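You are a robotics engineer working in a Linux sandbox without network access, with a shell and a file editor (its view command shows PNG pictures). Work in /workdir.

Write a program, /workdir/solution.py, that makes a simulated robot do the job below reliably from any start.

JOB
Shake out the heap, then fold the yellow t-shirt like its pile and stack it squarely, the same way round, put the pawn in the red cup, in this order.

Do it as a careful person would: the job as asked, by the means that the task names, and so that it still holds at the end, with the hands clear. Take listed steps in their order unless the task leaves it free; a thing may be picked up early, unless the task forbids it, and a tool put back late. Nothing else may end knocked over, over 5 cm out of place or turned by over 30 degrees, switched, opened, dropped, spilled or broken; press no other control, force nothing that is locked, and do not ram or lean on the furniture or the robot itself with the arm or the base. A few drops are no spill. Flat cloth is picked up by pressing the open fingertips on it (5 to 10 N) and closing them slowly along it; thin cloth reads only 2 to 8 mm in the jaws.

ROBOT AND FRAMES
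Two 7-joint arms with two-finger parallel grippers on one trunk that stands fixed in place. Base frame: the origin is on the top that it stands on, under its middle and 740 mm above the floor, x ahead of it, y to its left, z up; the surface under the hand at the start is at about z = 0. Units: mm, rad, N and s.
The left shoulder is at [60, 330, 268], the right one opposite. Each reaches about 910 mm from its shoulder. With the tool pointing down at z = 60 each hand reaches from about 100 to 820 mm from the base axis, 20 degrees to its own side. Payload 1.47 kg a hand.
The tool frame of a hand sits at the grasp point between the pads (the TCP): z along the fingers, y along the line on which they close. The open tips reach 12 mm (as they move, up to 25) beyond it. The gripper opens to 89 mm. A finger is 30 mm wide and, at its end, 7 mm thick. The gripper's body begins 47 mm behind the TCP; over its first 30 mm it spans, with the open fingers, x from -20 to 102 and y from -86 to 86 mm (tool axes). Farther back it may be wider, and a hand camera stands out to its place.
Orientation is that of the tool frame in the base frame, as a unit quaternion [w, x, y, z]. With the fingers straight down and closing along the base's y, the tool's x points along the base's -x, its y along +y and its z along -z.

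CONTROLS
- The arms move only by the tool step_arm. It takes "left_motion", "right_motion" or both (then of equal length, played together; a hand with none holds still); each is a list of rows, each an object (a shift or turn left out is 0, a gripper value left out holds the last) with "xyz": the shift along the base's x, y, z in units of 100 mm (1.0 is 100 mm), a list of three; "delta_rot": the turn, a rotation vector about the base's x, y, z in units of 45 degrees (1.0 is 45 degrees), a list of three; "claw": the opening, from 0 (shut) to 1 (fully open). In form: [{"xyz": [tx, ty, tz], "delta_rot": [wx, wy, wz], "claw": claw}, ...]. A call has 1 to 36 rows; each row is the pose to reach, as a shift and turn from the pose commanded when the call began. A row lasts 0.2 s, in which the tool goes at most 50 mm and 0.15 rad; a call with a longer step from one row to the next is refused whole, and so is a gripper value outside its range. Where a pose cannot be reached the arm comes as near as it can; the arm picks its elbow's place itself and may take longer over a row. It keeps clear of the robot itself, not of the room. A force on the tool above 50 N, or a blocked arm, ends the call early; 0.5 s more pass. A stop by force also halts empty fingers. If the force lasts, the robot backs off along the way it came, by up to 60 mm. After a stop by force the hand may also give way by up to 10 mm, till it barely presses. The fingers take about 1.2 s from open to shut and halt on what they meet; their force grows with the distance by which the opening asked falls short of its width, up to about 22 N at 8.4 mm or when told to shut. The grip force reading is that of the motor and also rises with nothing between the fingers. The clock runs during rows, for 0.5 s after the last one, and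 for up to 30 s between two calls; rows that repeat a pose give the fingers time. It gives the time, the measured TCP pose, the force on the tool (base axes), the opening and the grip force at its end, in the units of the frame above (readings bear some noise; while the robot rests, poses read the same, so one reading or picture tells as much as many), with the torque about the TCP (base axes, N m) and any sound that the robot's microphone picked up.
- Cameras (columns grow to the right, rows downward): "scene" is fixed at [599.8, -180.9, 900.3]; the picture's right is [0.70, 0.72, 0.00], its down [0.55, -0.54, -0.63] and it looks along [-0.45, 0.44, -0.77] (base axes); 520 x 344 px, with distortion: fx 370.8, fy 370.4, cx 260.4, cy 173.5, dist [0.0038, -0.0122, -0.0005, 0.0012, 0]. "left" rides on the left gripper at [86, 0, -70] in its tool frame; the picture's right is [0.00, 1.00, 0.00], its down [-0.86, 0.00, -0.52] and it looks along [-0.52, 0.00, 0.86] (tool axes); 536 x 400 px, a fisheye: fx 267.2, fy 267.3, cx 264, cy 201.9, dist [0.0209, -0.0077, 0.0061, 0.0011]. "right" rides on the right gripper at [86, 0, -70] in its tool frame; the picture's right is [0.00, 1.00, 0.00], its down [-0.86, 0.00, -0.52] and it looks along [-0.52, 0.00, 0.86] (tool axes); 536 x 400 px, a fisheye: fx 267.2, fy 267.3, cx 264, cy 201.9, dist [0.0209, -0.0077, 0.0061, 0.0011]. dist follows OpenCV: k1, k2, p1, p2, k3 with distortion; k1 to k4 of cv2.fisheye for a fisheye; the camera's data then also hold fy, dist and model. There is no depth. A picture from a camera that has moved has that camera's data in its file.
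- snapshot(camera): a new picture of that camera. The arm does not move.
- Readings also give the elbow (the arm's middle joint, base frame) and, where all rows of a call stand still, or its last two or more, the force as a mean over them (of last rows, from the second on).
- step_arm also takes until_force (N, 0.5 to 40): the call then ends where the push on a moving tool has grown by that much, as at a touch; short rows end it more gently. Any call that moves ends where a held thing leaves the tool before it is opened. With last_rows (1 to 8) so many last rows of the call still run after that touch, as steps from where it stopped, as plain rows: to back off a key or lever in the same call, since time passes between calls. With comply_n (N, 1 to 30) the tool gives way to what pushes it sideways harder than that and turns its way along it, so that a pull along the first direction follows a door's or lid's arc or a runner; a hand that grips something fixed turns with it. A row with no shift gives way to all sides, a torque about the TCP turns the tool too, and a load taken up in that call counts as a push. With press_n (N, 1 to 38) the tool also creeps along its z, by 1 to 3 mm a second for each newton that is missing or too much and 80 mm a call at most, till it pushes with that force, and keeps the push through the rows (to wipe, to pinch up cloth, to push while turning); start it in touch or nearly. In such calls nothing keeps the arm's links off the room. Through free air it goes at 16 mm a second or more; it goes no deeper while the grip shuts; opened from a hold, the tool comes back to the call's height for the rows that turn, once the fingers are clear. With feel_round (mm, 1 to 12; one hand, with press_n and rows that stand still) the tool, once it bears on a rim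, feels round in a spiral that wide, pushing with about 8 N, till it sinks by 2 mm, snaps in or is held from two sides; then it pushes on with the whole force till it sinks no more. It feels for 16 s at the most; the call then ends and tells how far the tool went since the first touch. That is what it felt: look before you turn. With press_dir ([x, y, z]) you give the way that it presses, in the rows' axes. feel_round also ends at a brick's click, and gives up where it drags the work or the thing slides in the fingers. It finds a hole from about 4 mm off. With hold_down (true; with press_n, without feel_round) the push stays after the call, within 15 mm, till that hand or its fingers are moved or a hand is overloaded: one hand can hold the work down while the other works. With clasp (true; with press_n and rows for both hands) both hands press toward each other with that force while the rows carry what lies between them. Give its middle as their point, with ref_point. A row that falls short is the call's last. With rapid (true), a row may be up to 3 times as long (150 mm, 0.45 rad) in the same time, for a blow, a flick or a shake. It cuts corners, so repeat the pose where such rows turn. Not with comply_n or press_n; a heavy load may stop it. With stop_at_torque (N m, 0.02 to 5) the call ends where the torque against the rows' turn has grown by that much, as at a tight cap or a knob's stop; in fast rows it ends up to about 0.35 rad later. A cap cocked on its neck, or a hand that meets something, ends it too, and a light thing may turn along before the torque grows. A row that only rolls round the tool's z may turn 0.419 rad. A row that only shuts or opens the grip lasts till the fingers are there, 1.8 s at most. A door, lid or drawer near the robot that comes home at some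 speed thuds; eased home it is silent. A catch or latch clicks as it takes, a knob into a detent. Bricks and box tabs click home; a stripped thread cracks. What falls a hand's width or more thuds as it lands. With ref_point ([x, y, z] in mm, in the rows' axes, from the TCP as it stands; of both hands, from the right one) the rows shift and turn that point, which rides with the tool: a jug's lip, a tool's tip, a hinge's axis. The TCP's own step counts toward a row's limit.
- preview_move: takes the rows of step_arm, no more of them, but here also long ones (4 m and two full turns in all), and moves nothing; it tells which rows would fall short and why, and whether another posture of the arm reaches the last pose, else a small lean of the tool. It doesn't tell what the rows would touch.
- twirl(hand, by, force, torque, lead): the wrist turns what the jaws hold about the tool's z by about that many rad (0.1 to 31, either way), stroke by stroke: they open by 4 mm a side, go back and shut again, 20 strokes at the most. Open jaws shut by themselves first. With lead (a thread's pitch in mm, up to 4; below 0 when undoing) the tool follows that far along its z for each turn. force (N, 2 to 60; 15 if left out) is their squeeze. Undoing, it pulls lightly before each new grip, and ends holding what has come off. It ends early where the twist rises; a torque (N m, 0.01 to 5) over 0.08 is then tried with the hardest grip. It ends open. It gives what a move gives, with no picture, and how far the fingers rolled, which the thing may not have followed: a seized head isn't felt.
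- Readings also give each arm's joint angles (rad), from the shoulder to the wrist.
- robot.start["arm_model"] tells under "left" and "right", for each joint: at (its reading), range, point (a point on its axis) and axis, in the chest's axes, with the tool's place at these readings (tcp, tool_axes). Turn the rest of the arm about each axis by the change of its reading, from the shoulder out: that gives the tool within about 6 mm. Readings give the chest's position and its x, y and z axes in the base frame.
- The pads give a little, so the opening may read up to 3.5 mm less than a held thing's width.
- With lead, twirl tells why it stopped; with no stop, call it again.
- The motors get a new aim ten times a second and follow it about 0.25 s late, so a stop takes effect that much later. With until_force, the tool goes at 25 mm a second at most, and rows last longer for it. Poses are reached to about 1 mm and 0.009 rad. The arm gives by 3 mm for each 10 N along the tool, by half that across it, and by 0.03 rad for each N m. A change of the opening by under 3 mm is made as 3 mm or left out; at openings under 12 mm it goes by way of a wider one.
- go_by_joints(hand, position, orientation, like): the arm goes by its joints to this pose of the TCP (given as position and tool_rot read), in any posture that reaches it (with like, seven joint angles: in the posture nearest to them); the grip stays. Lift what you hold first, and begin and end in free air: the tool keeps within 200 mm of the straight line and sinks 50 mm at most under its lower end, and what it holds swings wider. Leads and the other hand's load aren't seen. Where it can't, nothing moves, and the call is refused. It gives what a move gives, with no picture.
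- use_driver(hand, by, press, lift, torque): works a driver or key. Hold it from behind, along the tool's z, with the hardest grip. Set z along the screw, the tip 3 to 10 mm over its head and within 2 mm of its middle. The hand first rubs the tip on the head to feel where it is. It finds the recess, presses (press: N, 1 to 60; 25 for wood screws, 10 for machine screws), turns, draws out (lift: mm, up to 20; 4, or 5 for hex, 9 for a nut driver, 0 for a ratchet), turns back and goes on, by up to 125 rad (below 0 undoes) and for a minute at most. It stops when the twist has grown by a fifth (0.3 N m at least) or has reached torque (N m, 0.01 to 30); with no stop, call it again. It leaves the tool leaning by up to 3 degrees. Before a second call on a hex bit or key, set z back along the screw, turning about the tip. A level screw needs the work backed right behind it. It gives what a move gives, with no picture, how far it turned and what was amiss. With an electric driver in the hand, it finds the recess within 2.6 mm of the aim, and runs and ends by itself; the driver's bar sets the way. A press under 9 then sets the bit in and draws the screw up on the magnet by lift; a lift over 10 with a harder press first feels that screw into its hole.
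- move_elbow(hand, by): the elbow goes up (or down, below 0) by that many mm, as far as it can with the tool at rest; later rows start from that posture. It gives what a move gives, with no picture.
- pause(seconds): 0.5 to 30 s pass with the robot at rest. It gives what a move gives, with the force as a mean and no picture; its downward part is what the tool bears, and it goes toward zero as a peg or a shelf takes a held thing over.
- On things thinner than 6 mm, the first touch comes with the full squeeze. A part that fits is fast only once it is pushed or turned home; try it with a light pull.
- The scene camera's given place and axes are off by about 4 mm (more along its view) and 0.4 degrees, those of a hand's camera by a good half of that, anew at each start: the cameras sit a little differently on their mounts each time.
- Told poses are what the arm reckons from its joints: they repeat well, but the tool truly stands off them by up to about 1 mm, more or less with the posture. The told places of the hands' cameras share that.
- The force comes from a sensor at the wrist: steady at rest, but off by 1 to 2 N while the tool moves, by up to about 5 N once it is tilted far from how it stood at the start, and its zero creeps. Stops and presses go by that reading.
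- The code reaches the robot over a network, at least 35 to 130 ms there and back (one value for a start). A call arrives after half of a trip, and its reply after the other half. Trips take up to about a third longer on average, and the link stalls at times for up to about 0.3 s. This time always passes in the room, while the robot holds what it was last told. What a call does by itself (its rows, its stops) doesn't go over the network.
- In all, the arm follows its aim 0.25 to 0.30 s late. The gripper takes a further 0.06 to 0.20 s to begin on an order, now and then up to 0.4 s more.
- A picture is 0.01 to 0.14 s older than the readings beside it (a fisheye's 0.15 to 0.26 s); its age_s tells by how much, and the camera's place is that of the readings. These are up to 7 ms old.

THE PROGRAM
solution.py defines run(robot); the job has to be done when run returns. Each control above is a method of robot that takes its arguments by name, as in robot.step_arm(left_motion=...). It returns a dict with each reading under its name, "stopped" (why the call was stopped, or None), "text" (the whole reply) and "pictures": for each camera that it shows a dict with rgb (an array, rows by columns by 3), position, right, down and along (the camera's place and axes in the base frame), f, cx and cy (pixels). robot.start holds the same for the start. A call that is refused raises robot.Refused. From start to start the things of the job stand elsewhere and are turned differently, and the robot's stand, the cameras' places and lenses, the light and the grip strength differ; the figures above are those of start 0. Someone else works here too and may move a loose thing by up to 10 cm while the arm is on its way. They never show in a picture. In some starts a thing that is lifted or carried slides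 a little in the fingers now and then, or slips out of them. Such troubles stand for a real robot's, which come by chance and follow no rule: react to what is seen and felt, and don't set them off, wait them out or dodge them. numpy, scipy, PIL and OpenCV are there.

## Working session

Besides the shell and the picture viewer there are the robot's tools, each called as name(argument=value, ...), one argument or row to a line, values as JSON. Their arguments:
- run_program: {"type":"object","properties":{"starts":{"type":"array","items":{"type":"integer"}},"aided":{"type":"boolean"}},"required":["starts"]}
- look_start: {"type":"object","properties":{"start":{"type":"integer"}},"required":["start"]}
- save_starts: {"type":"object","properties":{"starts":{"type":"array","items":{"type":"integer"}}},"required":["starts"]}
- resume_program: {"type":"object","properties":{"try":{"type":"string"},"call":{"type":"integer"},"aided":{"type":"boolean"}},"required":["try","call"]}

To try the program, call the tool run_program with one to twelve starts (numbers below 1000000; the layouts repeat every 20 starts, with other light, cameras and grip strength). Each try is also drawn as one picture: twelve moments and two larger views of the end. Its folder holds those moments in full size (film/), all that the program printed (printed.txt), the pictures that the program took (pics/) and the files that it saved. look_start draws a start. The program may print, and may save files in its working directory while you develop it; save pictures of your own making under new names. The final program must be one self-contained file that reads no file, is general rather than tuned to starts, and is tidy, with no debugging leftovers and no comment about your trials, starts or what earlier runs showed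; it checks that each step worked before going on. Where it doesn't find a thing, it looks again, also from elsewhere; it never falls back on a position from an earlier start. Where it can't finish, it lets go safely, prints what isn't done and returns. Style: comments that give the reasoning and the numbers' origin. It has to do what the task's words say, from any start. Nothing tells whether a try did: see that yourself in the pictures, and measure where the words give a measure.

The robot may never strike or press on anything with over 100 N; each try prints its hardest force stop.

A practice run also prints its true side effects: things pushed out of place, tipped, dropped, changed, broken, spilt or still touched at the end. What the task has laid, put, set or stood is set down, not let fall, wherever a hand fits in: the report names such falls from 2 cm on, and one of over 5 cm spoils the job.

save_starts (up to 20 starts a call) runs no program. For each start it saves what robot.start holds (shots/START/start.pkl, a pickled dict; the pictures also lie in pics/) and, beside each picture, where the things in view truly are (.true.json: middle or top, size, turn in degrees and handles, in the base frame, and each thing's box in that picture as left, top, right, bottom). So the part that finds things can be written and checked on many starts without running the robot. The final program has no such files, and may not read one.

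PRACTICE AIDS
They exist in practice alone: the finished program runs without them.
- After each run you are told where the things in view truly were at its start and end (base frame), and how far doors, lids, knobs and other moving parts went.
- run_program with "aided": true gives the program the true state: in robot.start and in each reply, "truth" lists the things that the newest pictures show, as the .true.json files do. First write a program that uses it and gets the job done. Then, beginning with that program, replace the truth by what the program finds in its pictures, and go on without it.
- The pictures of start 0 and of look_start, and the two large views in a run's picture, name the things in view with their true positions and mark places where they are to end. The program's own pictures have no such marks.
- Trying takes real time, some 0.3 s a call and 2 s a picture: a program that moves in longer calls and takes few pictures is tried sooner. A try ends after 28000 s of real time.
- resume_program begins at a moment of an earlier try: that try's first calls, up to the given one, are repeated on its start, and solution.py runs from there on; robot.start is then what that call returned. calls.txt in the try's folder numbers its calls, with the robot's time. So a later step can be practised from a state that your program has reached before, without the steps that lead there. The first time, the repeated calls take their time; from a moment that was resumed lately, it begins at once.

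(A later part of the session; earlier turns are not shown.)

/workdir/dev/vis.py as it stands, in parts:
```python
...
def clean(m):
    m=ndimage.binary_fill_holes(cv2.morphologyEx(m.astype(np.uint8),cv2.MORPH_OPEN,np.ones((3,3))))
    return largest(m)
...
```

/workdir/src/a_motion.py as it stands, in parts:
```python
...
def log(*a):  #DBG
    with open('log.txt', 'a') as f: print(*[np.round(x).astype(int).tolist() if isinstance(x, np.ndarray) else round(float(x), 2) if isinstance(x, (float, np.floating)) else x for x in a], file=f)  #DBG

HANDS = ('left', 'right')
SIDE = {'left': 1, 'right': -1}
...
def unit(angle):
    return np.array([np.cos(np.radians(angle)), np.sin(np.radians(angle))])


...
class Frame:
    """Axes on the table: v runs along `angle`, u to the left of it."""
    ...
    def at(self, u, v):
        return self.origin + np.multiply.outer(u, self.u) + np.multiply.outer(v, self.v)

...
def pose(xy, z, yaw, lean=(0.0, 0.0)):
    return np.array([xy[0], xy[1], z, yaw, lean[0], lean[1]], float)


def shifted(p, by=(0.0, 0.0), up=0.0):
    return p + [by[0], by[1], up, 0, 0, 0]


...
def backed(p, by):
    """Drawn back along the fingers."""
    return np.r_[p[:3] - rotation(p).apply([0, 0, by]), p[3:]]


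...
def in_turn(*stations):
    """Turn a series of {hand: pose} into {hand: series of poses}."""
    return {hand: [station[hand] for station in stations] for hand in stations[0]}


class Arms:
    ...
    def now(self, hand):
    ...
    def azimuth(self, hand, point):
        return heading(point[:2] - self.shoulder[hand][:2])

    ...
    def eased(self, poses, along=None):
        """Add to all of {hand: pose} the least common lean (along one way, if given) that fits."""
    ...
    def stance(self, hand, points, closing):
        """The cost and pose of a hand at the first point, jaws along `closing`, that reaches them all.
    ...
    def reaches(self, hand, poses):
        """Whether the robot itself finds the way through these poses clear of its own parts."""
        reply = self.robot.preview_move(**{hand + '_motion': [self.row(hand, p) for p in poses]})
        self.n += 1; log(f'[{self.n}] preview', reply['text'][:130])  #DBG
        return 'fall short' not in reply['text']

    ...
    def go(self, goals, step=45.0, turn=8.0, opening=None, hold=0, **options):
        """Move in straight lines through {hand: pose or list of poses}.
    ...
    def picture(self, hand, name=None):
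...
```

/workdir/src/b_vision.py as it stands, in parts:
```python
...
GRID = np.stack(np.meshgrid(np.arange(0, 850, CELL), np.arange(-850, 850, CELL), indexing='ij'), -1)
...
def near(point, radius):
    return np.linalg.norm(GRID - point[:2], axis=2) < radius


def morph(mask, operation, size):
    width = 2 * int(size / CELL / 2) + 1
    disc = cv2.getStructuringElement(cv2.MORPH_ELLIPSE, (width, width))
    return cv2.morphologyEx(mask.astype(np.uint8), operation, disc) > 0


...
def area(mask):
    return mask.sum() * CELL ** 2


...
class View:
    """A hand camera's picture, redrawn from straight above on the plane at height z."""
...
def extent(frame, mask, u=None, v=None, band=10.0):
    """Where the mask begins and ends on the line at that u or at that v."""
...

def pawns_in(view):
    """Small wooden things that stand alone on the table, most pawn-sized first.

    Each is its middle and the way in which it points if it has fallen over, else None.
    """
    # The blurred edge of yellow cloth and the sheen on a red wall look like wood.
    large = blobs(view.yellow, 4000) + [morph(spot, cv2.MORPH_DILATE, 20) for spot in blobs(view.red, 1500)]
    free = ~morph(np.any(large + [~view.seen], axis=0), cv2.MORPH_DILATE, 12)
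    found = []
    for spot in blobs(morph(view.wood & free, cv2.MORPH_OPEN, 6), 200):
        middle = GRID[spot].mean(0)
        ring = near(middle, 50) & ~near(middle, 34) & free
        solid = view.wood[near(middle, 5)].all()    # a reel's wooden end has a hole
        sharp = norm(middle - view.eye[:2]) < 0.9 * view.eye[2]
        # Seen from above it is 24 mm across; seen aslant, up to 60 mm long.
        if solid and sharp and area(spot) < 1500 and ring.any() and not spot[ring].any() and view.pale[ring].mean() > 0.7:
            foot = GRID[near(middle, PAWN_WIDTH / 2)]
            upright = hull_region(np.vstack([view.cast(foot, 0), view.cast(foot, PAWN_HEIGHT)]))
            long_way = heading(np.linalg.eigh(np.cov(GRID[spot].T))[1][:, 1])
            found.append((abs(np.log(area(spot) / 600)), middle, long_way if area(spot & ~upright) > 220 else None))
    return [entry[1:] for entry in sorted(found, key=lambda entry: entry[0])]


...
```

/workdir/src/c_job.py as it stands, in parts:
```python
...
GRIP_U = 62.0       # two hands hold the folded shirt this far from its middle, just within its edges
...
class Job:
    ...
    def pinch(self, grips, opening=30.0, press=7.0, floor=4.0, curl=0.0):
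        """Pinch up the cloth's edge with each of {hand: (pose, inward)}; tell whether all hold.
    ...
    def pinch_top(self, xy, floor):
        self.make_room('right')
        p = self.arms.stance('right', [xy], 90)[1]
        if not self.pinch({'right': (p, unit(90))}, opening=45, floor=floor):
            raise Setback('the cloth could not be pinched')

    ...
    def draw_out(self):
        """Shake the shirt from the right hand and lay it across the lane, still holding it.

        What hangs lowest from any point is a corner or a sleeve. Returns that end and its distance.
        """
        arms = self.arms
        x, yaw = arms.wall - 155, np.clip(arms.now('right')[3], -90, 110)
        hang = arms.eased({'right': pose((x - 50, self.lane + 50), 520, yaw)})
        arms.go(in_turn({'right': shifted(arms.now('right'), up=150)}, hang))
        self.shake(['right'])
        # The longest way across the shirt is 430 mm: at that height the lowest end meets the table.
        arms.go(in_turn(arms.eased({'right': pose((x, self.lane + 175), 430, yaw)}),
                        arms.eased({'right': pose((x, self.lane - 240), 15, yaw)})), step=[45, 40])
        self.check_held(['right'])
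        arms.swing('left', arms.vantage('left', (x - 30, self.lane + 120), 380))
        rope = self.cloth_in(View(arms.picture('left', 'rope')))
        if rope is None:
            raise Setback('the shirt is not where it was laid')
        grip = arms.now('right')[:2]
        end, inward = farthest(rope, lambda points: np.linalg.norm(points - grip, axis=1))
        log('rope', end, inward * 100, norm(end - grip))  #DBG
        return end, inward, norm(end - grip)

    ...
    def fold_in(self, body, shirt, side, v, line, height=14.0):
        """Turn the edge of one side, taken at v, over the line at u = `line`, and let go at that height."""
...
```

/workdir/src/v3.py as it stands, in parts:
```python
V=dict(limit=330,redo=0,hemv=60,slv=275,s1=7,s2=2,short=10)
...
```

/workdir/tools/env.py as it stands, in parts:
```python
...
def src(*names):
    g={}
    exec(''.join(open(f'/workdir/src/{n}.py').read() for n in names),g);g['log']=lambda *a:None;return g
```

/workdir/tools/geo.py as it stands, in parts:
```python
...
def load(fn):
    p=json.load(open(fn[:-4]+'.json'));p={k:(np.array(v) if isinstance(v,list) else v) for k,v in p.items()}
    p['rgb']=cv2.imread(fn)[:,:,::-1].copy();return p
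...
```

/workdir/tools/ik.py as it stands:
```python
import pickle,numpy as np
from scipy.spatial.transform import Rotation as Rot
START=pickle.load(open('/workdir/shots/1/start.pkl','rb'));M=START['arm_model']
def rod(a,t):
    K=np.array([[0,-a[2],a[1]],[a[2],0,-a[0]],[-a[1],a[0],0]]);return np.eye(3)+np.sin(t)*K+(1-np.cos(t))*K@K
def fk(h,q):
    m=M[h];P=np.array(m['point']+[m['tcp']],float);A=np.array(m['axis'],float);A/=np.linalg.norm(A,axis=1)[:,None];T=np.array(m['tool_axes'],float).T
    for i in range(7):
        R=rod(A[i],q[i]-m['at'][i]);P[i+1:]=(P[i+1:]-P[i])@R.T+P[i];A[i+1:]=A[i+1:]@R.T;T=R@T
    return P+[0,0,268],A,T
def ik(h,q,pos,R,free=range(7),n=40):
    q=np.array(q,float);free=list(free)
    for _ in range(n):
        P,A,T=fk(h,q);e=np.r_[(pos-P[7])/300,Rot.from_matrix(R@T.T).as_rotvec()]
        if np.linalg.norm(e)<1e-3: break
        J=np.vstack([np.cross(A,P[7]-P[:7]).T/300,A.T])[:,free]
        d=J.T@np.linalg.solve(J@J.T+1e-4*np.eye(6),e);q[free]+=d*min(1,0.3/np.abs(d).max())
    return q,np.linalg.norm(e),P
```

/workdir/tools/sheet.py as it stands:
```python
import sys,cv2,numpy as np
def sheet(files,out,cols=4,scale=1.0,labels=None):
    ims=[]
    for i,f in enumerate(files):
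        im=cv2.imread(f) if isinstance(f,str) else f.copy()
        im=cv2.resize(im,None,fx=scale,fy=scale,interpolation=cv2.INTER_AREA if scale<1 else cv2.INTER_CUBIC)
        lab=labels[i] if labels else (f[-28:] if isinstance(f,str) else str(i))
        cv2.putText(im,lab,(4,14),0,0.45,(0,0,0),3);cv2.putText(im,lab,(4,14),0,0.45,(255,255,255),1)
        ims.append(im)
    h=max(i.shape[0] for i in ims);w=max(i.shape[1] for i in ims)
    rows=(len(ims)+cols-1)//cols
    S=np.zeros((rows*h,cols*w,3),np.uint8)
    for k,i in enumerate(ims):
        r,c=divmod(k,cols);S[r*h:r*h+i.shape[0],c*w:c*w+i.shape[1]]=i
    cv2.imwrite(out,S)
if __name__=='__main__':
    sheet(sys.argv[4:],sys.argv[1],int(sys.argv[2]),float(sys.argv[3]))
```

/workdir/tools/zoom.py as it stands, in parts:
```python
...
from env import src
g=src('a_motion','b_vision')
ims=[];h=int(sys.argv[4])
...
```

```bash
cd /workdir; sed -n 400,800p src/c_job.py
```

```text
        self.release({hand: unit(80) for hand in HANDS})

    def spread(self):
        """Shake the shirt out and leave it flat, face down, with the collar away from the robot."""
        ends, laid_by = None, []
        if self.on_pile:
            self.take_off_pile()
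            ends, laid_by = self.lay_by_ends(), ['tips']
            self.find_pile(self.pile.origin)
        for _ in range(12):
            view, shirt = self.find_shirt(name='spread')
            body, misses = fit_outline(shirt, FLAT_OUTLINE)
            hems = [edge[:2] for edge in straight_edges(shirt, 2 * HALF_WIDTH - 10, 26) if edge[2] < 16]
            face_up = area((view.teal | view.red) & shirt) > 150
            log('spread', laid_by[-3:], 'whole', body.origin, body.angle, misses.mean(), misses.max(), 'hem', *[(e[0].origin.round().tolist(), round(e[0].angle), round(e[1]), round(float(e[2]), 1)) for e in straight_edges(shirt, 276, 26)[:1]], 'area', area(shirt), 'print', area((view.teal | view.red) & shirt))  #DBG
            if laid_by[-1:] == ['hem'] and not face_up and misses.mean() < 4.8 and misses.max() < 26:
                return body, shirt
            if laid_by[-1:] == ['hem'] and face_up and misses.mean() < 9 and hems:
                self.lay_aside(*hems[0])
                laid_by.append('aside')
            elif hems and laid_by and laid_by[-2:] != ['hem'] * 2:
                self.lay_by_hem(*hems[0])
                laid_by.append('hem')
            elif laid_by[-1:] == ['tips'] and laid_by[-3:] != ['tips'] * 3:
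                ends = self.lay_by_sleeves(shirt, ends)
                laid_by.append('tips')
            else:
                self.pick_up(shirt)
                ends, laid_by = self.lay_by_ends(), ['tips']
            if self.arms.reading['time_s'] > V['limit'] + 100: raise Setback('time')  #DBG
        raise Setback('the shirt does not come to lie flat')

    # ------------------------------------------------------------ folding

    def fold_in(self, body, shirt, side, v, line, height=14.0):
        """Turn the edge of one side, taken at v, over the line at u = `line`, and let go at that height."""
        arms = self.arms
        inward = -side * body.u
        edge = side * extent(body, shirt, v=v, band=12)[side > 0]
        log('fold_in', side, v, 'edge', edge)  #DBG
        if edge < line + 22:
            return
        p = arms.stance('right', [body.at(side * edge, v), body.at(0, v)], heading(inward))[1]
        depth = self.pinch_edge(lambda depth: {'right': (placed(p, body.at(side * (edge - depth), v)), inward)})
        start = arms.now('right')
        first, last = side * body.local(start)[0], 2 * line - (edge - depth)
        radius = (first - last) / 2
        # Over an arc a little flatter than a half circle, so that the rest is never dragged.
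        arc = [placed(start, body.at(side * (last + radius * (1 + np.cos(turn))), v),
                      6 + 0.9 * radius * np.sin(turn) + (height - 6) * turn / np.pi)
               for turn in np.radians([35, 70, 105, 140, 180])]
        arms.go({'right': arc}, step=22)
        self.release({'right': inward}, sweep=15 if v > 150 else 30, up=8 if v > 150 else 3)

    def tighten(self, body, side, v, edge, excess):
        """Draw a flap further in where its fold bulges: a pinch from above takes only the flap."""
        arms = self.arms
        inward = -side * body.u
        p = arms.stance('right', [body.at(side * (edge - 32), v)], heading(inward))[1]
        log('tighten', side, v, edge, excess)  #DBG
        # The pinch itself takes in 14 mm.
        if self.pinch({'right': (p, inward)}, opening=24, press=4, floor=8) and excess > 16:
            arms.go({'right': shifted(arms.now('right'), inward * (excess - 14), 8)}, step=10)
        self.release({'right': inward}, sweep=4)

    def fold_sides(self, body, shirt):
        """Fold both sides onto the back, to the pile's width; returns the strip."""
        half = self.pile_size[0] / 2 + 6    # the pile's rounded edges make it look narrower than it is
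        middle = body.at(0, LENGTH / 2)
        # The lower part first, which keeps the hem's corners clean.
        for side in (1, -1):
            self.fold_in(body, shirt, side, V['hemv'], half)
        shirt = self.find_shirt(middle, 430, 8, 'side')[1]
        # A sleeve is taken at its thickest, and the second one comes to lie on the first.
        for side, height, slack in ((1, 18, V['s1']), (-1, 30, V['s2'])):
            self.fold_in(body, shirt, side, V['slv'], half - slack, height)
        for _ in range(6):
            shirt = self.find_shirt(middle, 430, 8, 'strip')[1]
            places = [(side * extent(body, shirt, v=v, band=12)[side > 0], side, v)
                      for side in (1, -1) for v in range(30, 331, 20)]
            edge, side, v = max(places)
            log('strip', box_around(shirt, body.angle)[1], 'half', half, np.array([p[0] for p in places[:16]]), np.array([p[0] for p in places[16:]]), 'neck', body.local([t for t in self.arms.truth if t['name'] == 'yellow t-shirt'][0]['neck']) if self.arms.truth else '')  #DBG
            if edge < half + 14:
                return shirt
            if edge > half + 30:
                self.fold_in(body, shirt, side, v, half - 7, height=24)
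            else:
                self.tighten(body, side, v, edge, edge - half)
        raise Setback('the sides do not stay folded')

    def pair(self, frame, v, z, tilt=0.0, half=GRIP_U, apart=APART):
        """Both hands on a folded shirt, with the jaws along it and both cameras to the right."""
        return {hand: pose(frame.at(SIDE[hand] * half, v), z, frame.angle - 90,
                           tilt * frame.v - SIDE[hand] * apart * frame.u) for hand in HANDS}

    def eased_pair(self, frame, v, z, tilt, half):
        """The same, as near to that tilt as walls and reach allow; each hand may also lean out further."""
        options = []
        for trial in range(-84, 37, 4):
            leans = [(1.5 * more, self.pair(frame, v, z, trial, half, APART + more)) for more in (0, 8, 16)]
            best = {hand: cheapest([(cost + 3 * self.arms.strain(hand, poses[hand]), poses[hand]) for cost, poses in leans])
                    for hand in HANDS}
            options.append((abs(trial - tilt) + sum(cost for cost, _ in best.values()),
                            {hand: p for hand, (_, p) in best.items()}))
        return cheapest(options)[1]

    def fold_up(self, body, shirt):
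        """Carry the hem up to the shoulders; returns roughly where the folded shirt then lies."""
        arms = self.arms
        strip, size = box_around(shirt, body.angle)
        hem = {hand: extent(strip, shirt, u=SIDE[hand] * GRIP_U)[0] for hand in HANDS}
        depth = self.pinch_edge(lambda depth: {hand: (self.pair(strip, hem[hand] + depth, 0)[hand], strip.v)
                                               for hand in HANDS[::-1]}, floor=8)
        # The hem is to end just under the shoulders, 12 mm short of the collar's tips; what the
        # jaws hold falls forward as they open.
        goal = size[1] / 2 - 12 - V['short'] - (depth - 10)
        starts = {hand: arms.now(hand) for hand in HANDS}
        radius = {hand: (goal - strip.local(p)[1]) / 2 for hand, p in starts.items()}
        # The fingers come to point ahead, which keeps the hands off the wall.
        arc = [arms.eased({hand: p + np.r_[strip.v * radius[hand] * (1 - np.cos(turn)),
                                           0.85 * radius[hand] * np.sin(turn) + 14 * turn / np.pi,
                                           0, 24 * strip.v * turn / np.pi]
                           for hand, p in starts.items()}, strip.v)
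               for turn in np.radians([30, 60, 90, 120, 150, 180])]
        arms.go(in_turn(*arc), step=35)
        self.check_held(HANDS)
        self.release({hand: strip.v for hand in HANDS})
        return Frame(strip.at(0, LENGTH / 4), strip.angle)

    def measure_folded(self, guess, name=None):
        """The frame and outline of the folded shirt on the table, which must be of the pile's size."""
        shirt = self.find_shirt(guess.origin, 370, 12, name)[1]
        frame, size = box_around(shirt, guess.angle)
        log('packet', frame.origin, frame.angle, size, area(shirt) / size.prod())  #DBG
        # It gathers by about 10 mm across when it is carried.
        if np.abs(size - self.pile_size - [15, 5]).max() > 30 or area(shirt) < 0.78 * size.prod():
            raise Setback('the fold is not neat')
        return frame, shirt

    # ------------------------------------------------------------ stacking

    def spin(self, folded):
        """Turn the folded shirt round on the table, so that both hands can reach its collar end.

        Two spread fingertips at 10 N take all layers along; much less slips, much more crumples.
        The shirt ends slanted, or the right wrist would be stretched straight as it scoops.
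        """
        arms = self.arms
        to = np.array([arms.wall - 170, np.clip(-160, self.lane - 80, self.lane + 80)])
        angle = arms.azimuth('right', to - [60, GRIP_U]) + 32
        p = pose(folded.at(0, -10), 14, folded.angle + 90)
        arms.swing('right', placed(p, z=CLEAR))
        arms.go({'right': [placed(p, z=40), p]}, step=[40, 15], opening=70)
        arms.go({'right': arms.now('right')}, hold=3, press_n=10)
        start = arms.now('right')
        way = np.r_[to + 10 * unit(angle) - start[:2], 0, angle - 183 - folded.angle, 0, 0]
        # The fingers open as they turn, which keeps the cloth between them smooth.
        arms.play({'right': [(start + way * part, 70 + (WIDE - 70) * part) for part in np.linspace(0, 1, 26)[1:]]},
                  press_n=10)
        return Frame(to, angle)

    def scoop(self, folded, shirt, depth):
        """Take all layers at both shoulders, one hand after the other, and lift them a little.

        Returns where the hands then hold, or None if a layer stayed behind and all was laid back.
        """
        arms = self.arms
        edges = {}
        for hand in HANDS[::-1]:
            line = Frame(folded.at(SIDE[hand] * (GRIP_U + 2), -75), folded.angle)
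            edges[hand] = line.at(0, extent(line, shirt, u=0, band=12)[0])
            p = pose(edges[hand] + depth * line.v, 0, line.angle - 90, 15 * line.v)
            self.pinch({hand: (p, line.v)}, opening=depth + 12, press=8, curl=16)
            p = shifted(arms.now(hand), up=6)
            p[4:] = 15 * folded.v - SIDE[hand] * (22 if hand == 'right' else 5) * folded.u    # room for the other
            arms.go({hand: p})
        v = np.mean([folded.local(arms.now(hand))[1] for hand in HANDS])
        half = norm(arms.now('left')[:2] - arms.now('right')[:2]) / 2
        if all(arms.gap(hand) > HELD for hand in HANDS):
            arms.go(self.eased_pair(folded, v + 25, 70, 10, half + 2), step=25)
            behind = [View(arms.picture(hand, 'lifted'), 3).yellow[near(edges[hand] + 8 * folded.v, 10)].mean() for hand in HANDS]
            log('left behind', *behind)  #DBG
            if max(behind) < 0.3:
                return v, half
        arms.go(self.pair(folded, v - 12, 18, 0, half), step=20)
        self.release({hand: -folded.v for hand in HANDS})
        return None

    def lay_on_pile(self, folded, v, half):
        """Hang the folded shirt by its collar end and lay it on the pile, which turns it face up."""
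        arms, pile = self.arms, self.pile
        carry = self.pile_top + HANGING + 40
        arms.go(in_turn(self.eased_pair(folded, v + 60, 190, 0, half), self.eased_pair(folded, v + 40, carry, 0, half)),
                step=30)
        self.check_held(HANDS)
        # The fold meets the pile at its near edge, then the hands sweep forward and down, with the
        # fingers pointing back along the cloth where they can.
        start, edge = folded.at(0, v + 40), Frame(pile.at(0, -self.pile_size[1] / 2), pile.angle)
        stations = [self.eased_pair(Frame(start + part * (edge.origin - start), folded.angle + part * (pile.angle - folded.angle)),
                                    0, carry, -40 * part, half) for part in np.linspace(0, 1, 6)[1:]]
        stations += [self.eased_pair(edge, ahead * HANGING, self.pile_top + up * HANGING, -40, half)
                     for ahead, up in ((0.06, 1.0), (0.51, 0.76), (0.84, 0.46), (0.96, 0.22))]
        # The last pose must leave room for the stroke with which the hands let go.
        stations.append({hand: placed(p, p[:2] - 30 * pile.v, self.pile_top + 17)
                         for hand, p in self.eased_pair(edge, HANGING + 30, self.pile_top + 70, -40, half).items()})
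        self.on_pile = True
        arms.go(in_turn(*stations), step=[35] * 5 + [20, 25, 25, 15, 10])
        self.check_held(HANDS)
        self.release({hand: pile.v for hand in HANDS}, sweep=30)

    def stack(self, guess):
        for depth in (40, 48, 44):
            folded, shirt = self.measure_folded(guess, 'spun')
            held = self.scoop(folded, shirt, depth)
            if held:
                log('held', *held)  #DBG
                return self.lay_on_pile(folded, held[0], held[1] + 5)   # a little taut
        raise Setback('the folded shirt could not be picked up whole')

    def check_stack(self):
        """The print must show squarely over the pile's, and no cloth reach far beyond the pile's edges."""
        pile = self.pile
        view = self.look(pile.origin, 400, self.pile_top + 20, name='placed')
        cloth = morph(ndimage.binary_fill_holes(view.yellow), cv2.MORPH_OPEN, 4)
        stack = next((patch for patch in blobs(cloth, 5000) if patch[near(pile.origin, 30)].any()), None)
        kite = next((kite for kite in view.kites() if norm(kite.origin - pile.origin) < 60), None)
        if stack is None or kite is None:
            raise Setback('the shirt does not lie face up on the pile')
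        local = pile.local(GRID[stack])
        log('placed', local.min(0), local.max(0), pile.local(kite.origin), wrap(kite.angle - pile.angle), 'size', self.pile_size)  #DBG
        # The job allows 25 mm; the pile looks 6 mm smaller on each side, and as much is kept in hand.
        if (np.abs(local).max(0) > self.pile_size / 2 + 25).any():
            raise Setback('the shirt sticks out over the pile')
        if (np.abs(pile.local(kite.origin) - (0, 3)) > 17).any() or abs(wrap(kite.angle - pile.angle)) > 9:
            raise Setback('the shirt lies askew on the pile')

    def do_shirt(self):
        if not self.on_pile:
            self.survey()
        body, shirt = self.spread()
        shirt = self.fold_sides(body, shirt)
        guess = self.spin(self.measure_folded(self.fold_up(body, shirt), 'packet')[0])
        self.find_pile(self.pile.origin)
        self.stack(guess)
        self.check_stack()
        if V['redo']: V['redo'] = 0; raise Setback('test')  #DBG
        self.on_pile = False

    # ------------------------------------------------------------ the pawn

    def find_pawn_and_cup(self):
        """The pawn as pawns_in gives it (None if it is in the cup) and the cup's middle."""
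        pawn = cup = None
        spots = [(330, 300), (450, 330), (300, 50), (520, 100), (350, -250), (350, -500)]
        while spots:
            spot = spots.pop(0)
            view = self.look(spot, 450, PAWN_HEIGHT / 2, name='things')
            pawn = pawn or next(iter(pawns_in(view)), None)
            for middle in cups_in(View(view.picture, CUP_HEIGHT)):
                if norm(middle - view.eye[:2]) < 130 and holds_pawn(View(view.picture, PAWN_HEIGHT), middle):
                    return None, middle
                if cup is None:
                    # The pawn may be in it, or near it.
                    self.arms.free_y = max(self.arms.free_y, middle[1] + 55)
                    spots[:0] = [middle - (50, 30), middle - (170, 30)]
                    cup = middle
            if cup is not None and pawn is not None:
                return pawn, cup
        raise Setback('the red cup is nowhere to be seen' if cup is None else 'the pawn is nowhere to be seen')

    def plan_carry(self, pawn, lie, cup):
        """Ways to do it, the easiest first: a hand, and its poses at the pawn and in the cup.

        Both have the same lean about the closing line, so that the pawn stands in the cup as it did before.
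        """
        arms = self.arms
        arms.free_y = max(arms.free_y, pawn[1] + 60, cup[1] + 55)
        # What the hand must keep off, as (middle, radius, bottom, top): the arms' columns and shoulders, and the pile.
        posts = [(arms.shoulder[hand][:2], *size) for hand in HANDS for size in ((75, 0, 999), (115, 150, 999))]
        if self.pile is not None:
            posts += [(xy, 55, 0, self.pile_top + 50) for xy in box_corners(self.pile, self.pile_size / 2 - 40)]
        points = np.vstack([HULL, [[x, y, z] for x in (-FINGER, FINGER) for y, z in ((-37, 0), (37, 0), (-80, -70), (80, -70))]])
        low = 13 if lie is None else 4

        def ranked(hand, lean, xy, posts, yaws):
            options = []
            for yaw in yaws:
                p = pose(xy, low + FINGER * np.sin(np.radians(abs(lean))), yaw, lean * unit(yaw))
                at = p[:3] + rotation(p).apply(points)
                gaps = [np.max([np.linalg.norm(at[:, :2] - middle, axis=1) - radius, bottom - at[:, 2], at[:, 2] - top], 0).min()
                        for middle, radius, bottom, top in posts]
                strain = max(arms.strain(hand, q) for q in (p, peering(p, CUP_HEIGHT) if xy is cup else backed(p, 100)))
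                options.append((np.maximum(0, 15 - np.array(gaps)).sum() + strain + 0.03 * abs(yaw - arms.azimuth(hand, xy)), p))
            return sorted(options, key=lambda option: option[0])

        yaws = np.arange(-180, 240, 15)
        plans = []
        for hand in HANDS:
            for lean in range(-30, 31, 6):
                put = ranked(hand, lean, cup, posts, yaws)[0]
                takes = ranked(hand, lean, pawn, posts + [(cup, 46, 0, CUP_HEIGHT)],
                               yaws if lie is None else wrap(lie) + np.array([-180, 0, 180]))
                plans += [(cost + put[0] + abs(lean), hand, take, put[1]) for cost, take in takes[:6:2]]
        for plan in sorted(plans, key=lambda plan: plan[0])[:3]: log('plan', *plan)  #DBG
        return [plan[1:] for plan in sorted(plans, key=lambda plan: plan[0])]

    def take_pawn(self, pawn, lie, cup):
        """Grip the pawn and lift it; returns the hand, and its poses at the pawn and in the cup."""
        arms, last = self.arms, None
        for hand, take, put in self.plan_carry(pawn, lie, cup)[:30]:
            if hand != last:
                self.make_room(hand)
                arms.swing(hand, READY[hand])
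            last = hand
            # The pawn may stand close to the robot's own parts, so the way is tried out first.
            way = [np.r_[READY[hand][:3], (READY[hand][3:] + take[3:]) / 2], backed(take, 100), backed(take, 50)]
            if arms.reaches(hand, way + [take]):
                break
        else:
            raise Setback('the pawn is out of reach')
        arms.go({hand: way}, step=[45, 45, 25], opening=60)
        arms.go({hand: take}, step=5, until_force=5)    # gently, for it may have been moved under a finger
        if norm(arms.now(hand)[:3] - take[:3]) > 8:
            raise Setback('the pawn is not where it was seen')
        arms.go({hand: take}, opening=0, hold=1)
        if abs(arms.gap(hand) - PAWN_WIDTH) > 8:
            raise Setback('the pawn is not in the jaws')
        arms.go({hand: [shifted(take, up=10), backed(take, 100)]}, step=[10, 30])
        return hand, take, put

    def peer_at_cup(self, hand, p):
        """Bring the camera close to the cup, which may have been moved; returns the picture and its middle."""
        for _ in range(3):
            self.arms.go({hand: peering(p, CUP_HEIGHT)})
            picture = self.arms.picture(hand)
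            found = [xy for xy in cups_in(View(picture, CUP_HEIGHT)) if norm(xy - p[:2]) < 150]
            log('peer', p[:2], *found, [(t['name'], t['centre'][:2]) for t in self.arms.truth or [] if t['name'] in ('pawn', 'red cup')])  #DBG
            if not found:
                break
            if norm(found[0] - p[:2]) < 25:
                return picture, found[0]
            p = placed(p, found[0])
        raise Setback('the cup is not where it was seen')

    def set_pawn(self, hand, p):
        """Lower the pawn until it touches and let go; tell whether that was about as low as p."""
        arms = self.arms
        arms.go({hand: [placed(p, z=max(110, arms.now(hand)[2] - 30)), placed(p, z=CUP_HEIGHT + 35)]}, step=[30, 15])
        arms.go({hand: shifted(p, up=-4)}, step=5, until_force=5)
        log('down', arms.now(hand)[2] - p[2])  #DBG
        # The cup's floor is 4 mm thick and the pawn may have slid; the rim would stop it 45 mm higher.
        down = arms.now(hand)[2] < p[2] + 28
        if down:
            arms.go({hand: arms.now(hand)}, opening=PAWN_WIDTH + 10, hold=2)
        arms.go({hand: placed(arms.now(hand), z=110)}, step=20)
        return down

    def do_pawn(self):
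        arms = self.arms
        pawn, cup = self.find_pawn_and_cup()
        log('things', pawn, cup)  #DBG
        if pawn is None:
            return
        hand, take, put = self.take_pawn(*pawn, cup)
        try:
            for _ in range(3):
                put = placed(put, self.peer_at_cup(hand, put)[1])
                if arms.gap(hand) < 8:
                    raise Setback('the pawn slipped out of the fingers')
                # Leaning fingers need more of the cup's width on one side.
                if self.set_pawn(hand, shifted(put, 0.3 * put[4:])):
                    break
            else:
                raise Setback('the pawn does not go into the cup')
        except Setback:
            if arms.opening[hand] == 0 and arms.gap(hand) > 8:
                self.set_pawn(hand, take)
            raise
        arms.rise(CLEAR, [hand])
        picture, cup = self.peer_at_cup(hand, put)
        if not holds_pawn(View(picture, PAWN_HEIGHT), cup):
            raise Setback('the pawn is not in the cup')


def run(robot):
    V.update(VARIANTS.get(start_no(robot), {})); log('START', start_no(robot), V)  #DBG
    job = Job(robot)
    for step, what in ((job.do_shirt, 'the yellow t-shirt is not neatly stacked on its pile'),
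                       (job.do_pawn, 'the pawn is not in the red cup')):
        trouble = job.persist(step, 6)
        if trouble:
            print(f'Not done: {what} ({trouble}).')
    with suppress(Setback):
        job.arms.rise(200)
```

```bash
cd /workdir; ls runs | tail -14; grep -n -B6 -A3 "cannot get there" runs/024_start0/log.txt | cut -c1-330 | head -40; cat tools/fake.py | head -80
```

```text
023_start6
023_start9
024_start0
024_start13
024_start14
024_start16
024_start17
024_start18
024_start19
024_start2
024_start3
024_start4
024_start5
024_start6
170-[146] snap right take_off_pile {'own_corners': [[488, 375, 41], [527, 299, 36], [397, 253, 50], [379, 336, 66]], 'neck': [436, 371, 66], 'top_z': 106, 'lies_open': 0.27}
171-[147] t=295.2 r=2039 swing R[405, 270, 183, 0, 0, 0] F[0, 0, 1] o=88.7 q=[1.1, 1.0, -0.1, 0.7, 0.0, 1.5, 1.0]  
172-[148] t=296.9 r=2048 pinch R[405, 269, 63, 0, 0, 0] F[0, 0, 1] o=44.8 q=[1.1, 1.0, -0.0, 1.0, 0.0, 1.2, 1.0]  
173-[149] t=298.2 r=2062 pinch R[406, 269, 54, 0, 0, 0] F[0, 0, 2] o=44.8 q=[1.1, 1.0, -0.0, 1.0, 0.0, 1.2, 1.0]  
174-[150] t=300.3 r=2093 pinch R[406, 291, 52, 0, 0, 0] F[-1, -2, 6] o=4.9 q=[1.1, 1.1, -0.0, 0.8, 0.0, 1.2, 1.0]  
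175-[151] t=301.6 r=2113 draw_out R[405, 290, 140, 0, 0, 0] F[0, 0, 0] o=4.9 q=[1.1, 1.2, -0.0, 0.3, 0.0, 1.6, 1.1]   NOTE right hand out of reach, approached as far as the arm can: row 3 (row 3: the arm is stretched; short by 19.0 mm and 0.0 rad)
176:SETBACK the arms cannot get there
177-[152] t=306.7 r=2166 put_down R[531, -50, 51, 0, 0, 0] F[0, 0, 0] o=4.9 q=[0.7, 0.5, -0.1, 1.9, 0.1, 0.8, 0.5]  
178-[153] t=309.0 r=2189 put_down R[531, -50, 22, 0, 0, 0] F[0, 0, 3] o=4.9 q=[0.7, 0.5, -0.1, 1.9, 0.1, 0.7, 0.5]  STOP stopped in row 4 (right hand): the force on the tool changed by as much as was asked; the commanded pose now l
179-[154] t=311.1 r=2208 put_down L[569, 335, 470, 0, 30, 0] F[0, -1, 0] o=40.0 q=[-0.0, -0.3, -0.0, 1.8, 0.0, 1.1, -0.0] R[530, -51, 22, 0, 0, 0] F[0, -1, 2] o=39.6 q=[0.7, 0.5, -0.1, 1.9, 0.1, 0.7, 0.5]  
# kinematic stand-in for the robot: follows rows by pseudo-inverse, records clearances
import sys;sys.path.insert(0,'/workdir/tools')
import numpy as np,copy
from ik import fk,ik,START
from scipy.spatial.transform import Rotation as Rot
HULL=np.array([[104,0,-85],[104,0,-115],[-65,0,-125],[-65,0,-165],[0,62,-75],[0,-62,-75],[0,50,-270],[0,-50,-270],[50,0,-270],[-50,0,-270]],float)+[0,0,24.5]
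class Fake:
    class Refused(Exception): pass
    def __init__(s):
        s.start=START;s.q={h:np.array(START[h+'_joint angles']) for h in('left','right')};s.o={'left':89,'right':89};s.reset()
    def reset(s): s.m=dict(left=0,far=0,q6=9,err=0,q7=0,q4=9,q4max=0);s.trace=[]
    def rec(s,h,err=0):
        P,A,T=fk(h,s.q[h]);q=s.q[h];m=s.m
        if h=='left':
            n=A[3][:2]/np.linalg.norm(A[3][:2]);n=n*np.sign(n[1]);b=-298*np.sin(q[1])
            y=330+b*np.sin(q[0])+115*abs(n[1])+60*abs(n[0]);m['left']=max(m['left'],y);s.trace.append((round(y),P[7].round().tolist(),q.round(2).tolist()))
        m['far']=max(m['far'],(P[7]+HULL@T.T)[:,0].max());m['q6']=min(m['q6'],abs(q[5]));m['err']=max(m['err'],err*300);m['q7']=max(m['q7'],abs(q[6]));m['q4']=min(m['q4'],q[3]);m['q4max']=max(m['q4max'],q[3])
    def reading(s):
        r=dict(stopped=None,text='',time_s=0)
        for h in s.q:
            P,A,T=fk(h,s.q[h]);x,y,z,w=Rot.from_matrix(T).as_quat()
            r.update({h+'_position':P[7],h+'_tool_rot':[w,x,y,z],h+'_joint angles':s.q[h].tolist(),h+'_opening':max(5,s.o[h]),h+'_contact_force':[0,0,0],h+'_elbow':P[3]})
        return r
    def step_arm(s,**k):
        for h in s.q:
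            if h+'_motion' not in k: continue
            P,A,T=fk(h,s.q[h])
            for row in k[h+'_motion']:
                s.q[h],e,_=ik(h,s.q[h],P[7]+100*np.array(row['xyz']),Rot.from_rotvec(45*np.array(row['delta_rot']),degrees=True).as_matrix()@T,n=12);s.o[h]=89*row['claw'];s.rec(h,e)
        return s.reading()
    def go_by_joints(s,hand,position,orientation,like):
        w,x,y,z=orientation;q,e,_=ik(hand,like,np.array(position),Rot.from_quat([x,y,z,w]).as_matrix())
        q0=s.q[hand]
        for t in np.linspace(0,1,9)[1:]: s.q[hand]=q0+t*(q-q0);s.rec(hand,e)
        return s.reading()
PILES={0:(399,292,24),1:(211,98,-12),2:(230,102,-10),3:(402,108,9),4:(428,140,-15),5:(274,69,15),6:(391,278,22),7:(345,107,12),8:(257,69,-9),9:(308,105,-13),10:(350,10,-9),11:(316,35,14),12:(254,98,8),13:(319,-10,26),14:(321,35,20),15:(296,102,3),16:(396,312,-7),17:(376,67,27),18:(192,108,-4),19:(330,-2,-19)}
```

```bash
cd /workdir; for s in 0 2 3 4 5 6 13 14 16 17 18 19; do echo "== $s"; grep -E "^(packet|left behind|held|placed|SETBACK)" runs/024_start$s/log.txt | cut -c1-150; ls runs/024_start$s | grep lifted | grep png | tr '\n' ' '; echo; done; cat tools/env.py
```

```text
== 0
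packet [599, -47] 0.0 [188, 184] 0.88
packet [563, -127] 48.58 [185, 186] 0.88
left behind 0.0 0.0
held -51.29 63.71
SETBACK the shirt does not lie face up on the pile
SETBACK the arms cannot get there
SETBACK time
v132_lifted.png v133_lifted.png 
== 2
packet [544, -186] -1.25 [194, 196] 0.86
packet [506, -152] 50.19 [193, 194] 0.87
left behind 0.0 0.0
held -54.28 63.36
placed [-88, -93] [91, 106] [-5, -2] -5.73 size [165, 188]
v113_lifted.png v114_lifted.png 
== 3
packet [596, -186] 0.0 [190, 194] 0.84
packet [566, -162] 48.58 [187, 192] 0.85
left behind 0.0 0.0
held -52.23 63.72
placed [-94, -90] [89, 111] [-3, 7] 3.02 size [167, 189]
v131_lifted.png v132_lifted.png 
== 4
packet [594, -165] 1.22 [205, 196] 0.88
packet [549, -161] 48.81 [197, 195] 0.89
left behind 0.0 0.0
held -50.11 64.22
placed [-89, -92] [93, 101] [-5, -7] -4.65 size [166, 190]
v111_lifted.png v112_lifted.png 
== 5
packet [544, -211] -1.3 [193, 188] 0.87
packet [501, -157] 48.69 [189, 187] 0.88
left behind 0.0 0.0
held -53.27 64.62
placed [-94, -90] [87, 105] [-9, -6] 0.41 size [166, 189]
v135_lifted.png v136_lifted.png 
== 6
packet [600, -57] 0.74 [206, 189] 0.86
packet [560, -141] 49.64 [200, 187] 0.87
left behind 0.0 0.0
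held -54.1 63.83
SETBACK the shirt does not lie face up on the pile
packet [592, -40] 3.88 [198, 190] 0.85
packet [558, -140] 48.37 [188, 187] 0.89
left behind 0.0 0.0
held -52.93 64.03
SETBACK the shirt does not lie face up on the pile
v117_lifted.png v118_lifted.png v270_lifted.png v271_lifted.png 
== 13
packet [556, -318] -0.83 [205, 184] 0.9
packet [527, -231] 47.73 [205, 188] 0.89
left behind 0.0 0.0
held -47.82 63.35
placed [-97, -89] [100, 103] [-5, -8] 3.35 size [164, 187]
v135_lifted.png v136_lifted.png 
== 14
packet [546, -254] 0.0 [190, 194] 0.89
packet [508, -176] 45.0 [189, 193] 0.88
left behind 0.0 0.0
held -52.32 63.95
placed [-81, -91] [99, 106] [3, 8] -7.56 size [166, 190]
v114_lifted.png v115_lifted.png 
== 16
packet [600, -57] 0.0 [204, 190] 0.88
packet [563, -135] 52.7 [193, 188] 0.9
left behind 0.0 0.0
held -53.54 64.1
SETBACK the shirt does not lie face up on the pile
SETBACK the arms cannot get there
SETBACK time
v116_lifted.png v117_lifted.png 
== 17
packet [523, -240] -0.97 [208, 191] 0.87
packet [518, -158] 47.64 [206, 193] 0.87
left behind 0.0 0.0
held -52.19 63.94
placed [-102, -90] [109, 110] [5, 0] 2.62 size [165, 188]
SETBACK the shirt sticks out over the pile
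SETBACK the pawn is not where it was seen
SETBACK the pawn is not where it was seen
v228_lifted.png v229_lifted.png 
== 18
packet [552, -164] 0.0 [186, 190] 0.89
packet [510, -158] 51.34 [185, 186] 0.89
left behind 0.0 0.0
held -48.75 64.16
placed [-84, -90] [92, 111] [-2, 0] 2.82 size [164, 188]
SETBACK test
packet [550, -146] 2.94 [187, 192] 0.88
packet [509, -157] 48.81 [186, 192] 0.87
left behind 0.0 0.0
held -50.2 64.28
SETBACK the shirt does not lie face up on the pile
v113_lifted.png v114_lifted.png v263_lifted.png v264_lifted.png 
== 19
packet [546, -284] 0.0 [186, 194] 0.89
packet [502, -217] 45.0 [180, 193] 0.9
left behind 0.0 0.0
held -50.54 63.77
placed [-83, -90] [91, 100] [1, 9] -2.98 size [165, 189]
v116_lifted.png v117_lifted.png 
import sys,glob,json,pickle,os
sys.path.insert(0,'/workdir/tools')
from geo import load
from sheet import sheet
def src(*names):
    g={}
    exec(''.join(open(f'/workdir/src/{n}.py').read() for n in names),g);g['log']=lambda *a:None;return g
```

```bash
cd /workdir; cp -r src src_024; python3 - <<'E'
s=open('src/c_job.py').read()
def rep(a,b):
    global s
    assert s.count(a)==1,(a,s.count(a)); s=s.replace(a,b)
rep("""        p = self.arms.stance('right', [xy], 90)[1]
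        if not self.pinch({'right': (p, unit(90))}, opening=45, floor=floor):
""","""        closing = self.arms.azimuth('right', xy) + 90      # which leaves the hand free to lean outward
        p = self.arms.stance('right', [xy], closing)[1]
        if not self.pinch({'right': (p, unit(closing))}, opening=45, floor=floor):
""")
rep("""        arms.go(in_turn({'right': shifted(arms.now('right'), up=150)}, hang))
""","""        arms.go(in_turn(arms.eased({'right': shifted(arms.now('right'), up=150)}), hang))
""")
rep("""        # The lower part first, which keeps the hem's corners clean.
        for side in (1, -1):
            self.fold_in(body, shirt, side, V['hemv'], half)
""","""        # The lower part first, which keeps the hem's corners clean; a fold rolls out by some 5 mm.
        for side in (1, -1):
            self.fold_in(body, shirt, side, V['hemv'], half - 5)
""")
rep("""        # The hem is to end just under the shoulders, 12 mm short of the collar's tips; what the
        # jaws hold falls forward as they open.
        goal = size[1] / 2 - 12 - V['short'] - (depth - 10)
""","""        # The hem must not overhang the shoulders, which lie 25 mm under the collar's tips where the
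        # jaws will take them; what the jaws hold falls forward as they open.
        goal = size[1] / 2 - 12 - V['short'] - (depth - 10)
""")
rep("""            behind = [View(arms.picture(hand, 'lifted'), 3).yellow[near(edges[hand] + 8 * folded.v, 10)].mean() for hand in HANDS]
            log('left behind', *behind)  #DBG
            if max(behind) < 0.3:
                return v, half
""","""            # What the jaws hold shows up to 20 mm behind them; a layer left on the table, 36 mm or more.
            jaws = Frame(np.mean([arms.now(hand)[:2] for hand in HANDS], 0), folded.angle)
            behind = trailing(View(arms.picture('right', 'lifted'), 3), jaws)
            log('left behind', behind)  #DBG
            if behind < 28:
                return v, half
""")
rep("""        edges = {}
        for hand in HANDS[::-1]:
            line = Frame(folded.at(SIDE[hand] * (GRIP_U + 2), -75), folded.angle)
            edges[hand] = line.at(0, extent(line, shirt, u=0, band=12)[0])
            p = pose(edges[hand] + depth * line.v, 0, line.angle - 90, 15 * line.v)
""","""        for hand in HANDS[::-1]:
            line = Frame(folded.at(SIDE[hand] * (GRIP_U + 2), -75), folded.angle)
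            edge = extent(line, shirt, u=0, band=12)[0]
            p = pose(line.at(0, edge + depth), 0, line.angle - 90, 15 * line.v)
""")
rep("""        if np.abs(size - self.pile_size - [15, 5]).max() > 30 or area(shirt) < 0.78 * size.prod():
""","""        if (np.abs(size - self.pile_size - [15, 5]) > [24, 20]).any() or area(shirt) < 0.78 * size.prod():
""")
rep("""        if (np.abs(local).max(0) > self.pile_size / 2 + 25).any():
""","""        if (np.abs(local).max(0) > self.pile_size / 2 + 25).any() or (np.ptp(local, axis=0) > self.pile_size + [32, 25]).any():
""")
rep("""            if arms.reaches(hand, way + [take]):
""","""            if arms.reaches(hand, way + [take, backed(take, -12)]):
""")
open('src/c_job.py','w').write(s)
s=open('src/b_vision.py').read()
rep("""def pawns_in(view):""","""def trailing(view, jaws):
    \"\"\"How far yellow cloth shows behind the line between two hands.\"\"\"
    local = jaws.local(GRID[morph(view.yellow, cv2.MORPH_OPEN, 6) & near(jaws.origin, 130)])
    return -local[np.abs(local[:, 0]) < 85, 1].min(initial=0)


def pawns_in(view):""")
open('src/b_vision.py','w').write(s)
E
cat > /tmp/t_behind.py <<'E'
import sys,re;sys.path.insert(0,'/workdir/tools')
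from env import *
import numpy as np
g=src('a_motion','b_vision');globals().update(g)
for d in sorted(glob.glob('/workdir/runs/024_start*')):
    L=open(d+'/log.txt').read().split('\n')
    for i,l in enumerate(L):
        if 'snap right lifted' in l:
            n=int(l[1:l.index(']')])
            m=[x for x in L[:i] if ' scoop L[' in x and ' R[' in x][-1]
            a=eval(re.search(r'L(\[.*?\])',m).group(1));b=eval(re.search(r' R(\[.*?\])',m).group(1))
            ang=float([x for x in L[:i] if x.startswith('packet')][-1].split('] ')[1].split()[0])
            p=load(f'{d}/v{n:03d}_lifted.png')
            print(d[-12:],n,round(trailing(View(p,3),Frame((np.array(a[:2])+b[:2])/2,ang)),1),[x[:40] for x in L[i:] if x.startswith(('placed','SETB'))][0])
E
python3 /tmp/t_behind.py; grep -n "def load" -A8 tools/geo.py
```

```text
s/024_start0 133 55.4 SETBACK the shirt does not lie face up o
/024_start13 136 20.6 placed [-97, -89] [100, 103] [-5, -8] 3.
/024_start14 115 1.1 placed [-81, -91] [99, 106] [3, 8] -7.56
/024_start16 117 44.8 SETBACK the shirt does not lie face up o
/024_start17 229 10.3 placed [-102, -90] [109, 110] [5, 0] 2.6
/024_start18 114 0.5 placed [-84, -90] [92, 111] [-2, 0] 2.82
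/024_start18 264 61.5 SETBACK the shirt does not lie face up o
/024_start19 117 1.4 placed [-83, -90] [91, 100] [1, 9] -2.98
s/024_start2 114 4.5 placed [-88, -93] [91, 106] [-5, -2] -5.
s/024_start3 132 6.8 placed [-94, -90] [89, 111] [-3, 7] 3.02
s/024_start4 112 5.7 placed [-89, -92] [93, 101] [-5, -7] -4.
s/024_start5 136 13.6 placed [-94, -90] [87, 105] [-9, -6] 0.4
s/024_start6 118 36.9 SETBACK the shirt does not lie face up o
s/024_start6 271 46.7 SETBACK the shirt does not lie face up o
2:def load(fn):
3-    p=json.load(open(fn[:-4]+'.json'));p={k:(np.array(v) if isinstance(v,list) else v) for k,v in p.items()}
4-    p['rgb']=cv2.imread(fn)[:,:,::-1].copy();return p
5-def project(p,X):
6-    X=np.asarray(X,float);d=X-p['position']
7-    x,y,z=d@p['right'],d@p['down'],d@p['along']
8-    k=p['dist']
9-    if p['model']=='fisheye':
10-        r=np.hypot(x,y)+1e-9;t=np.arctan2(r,z);t2=t*t
```

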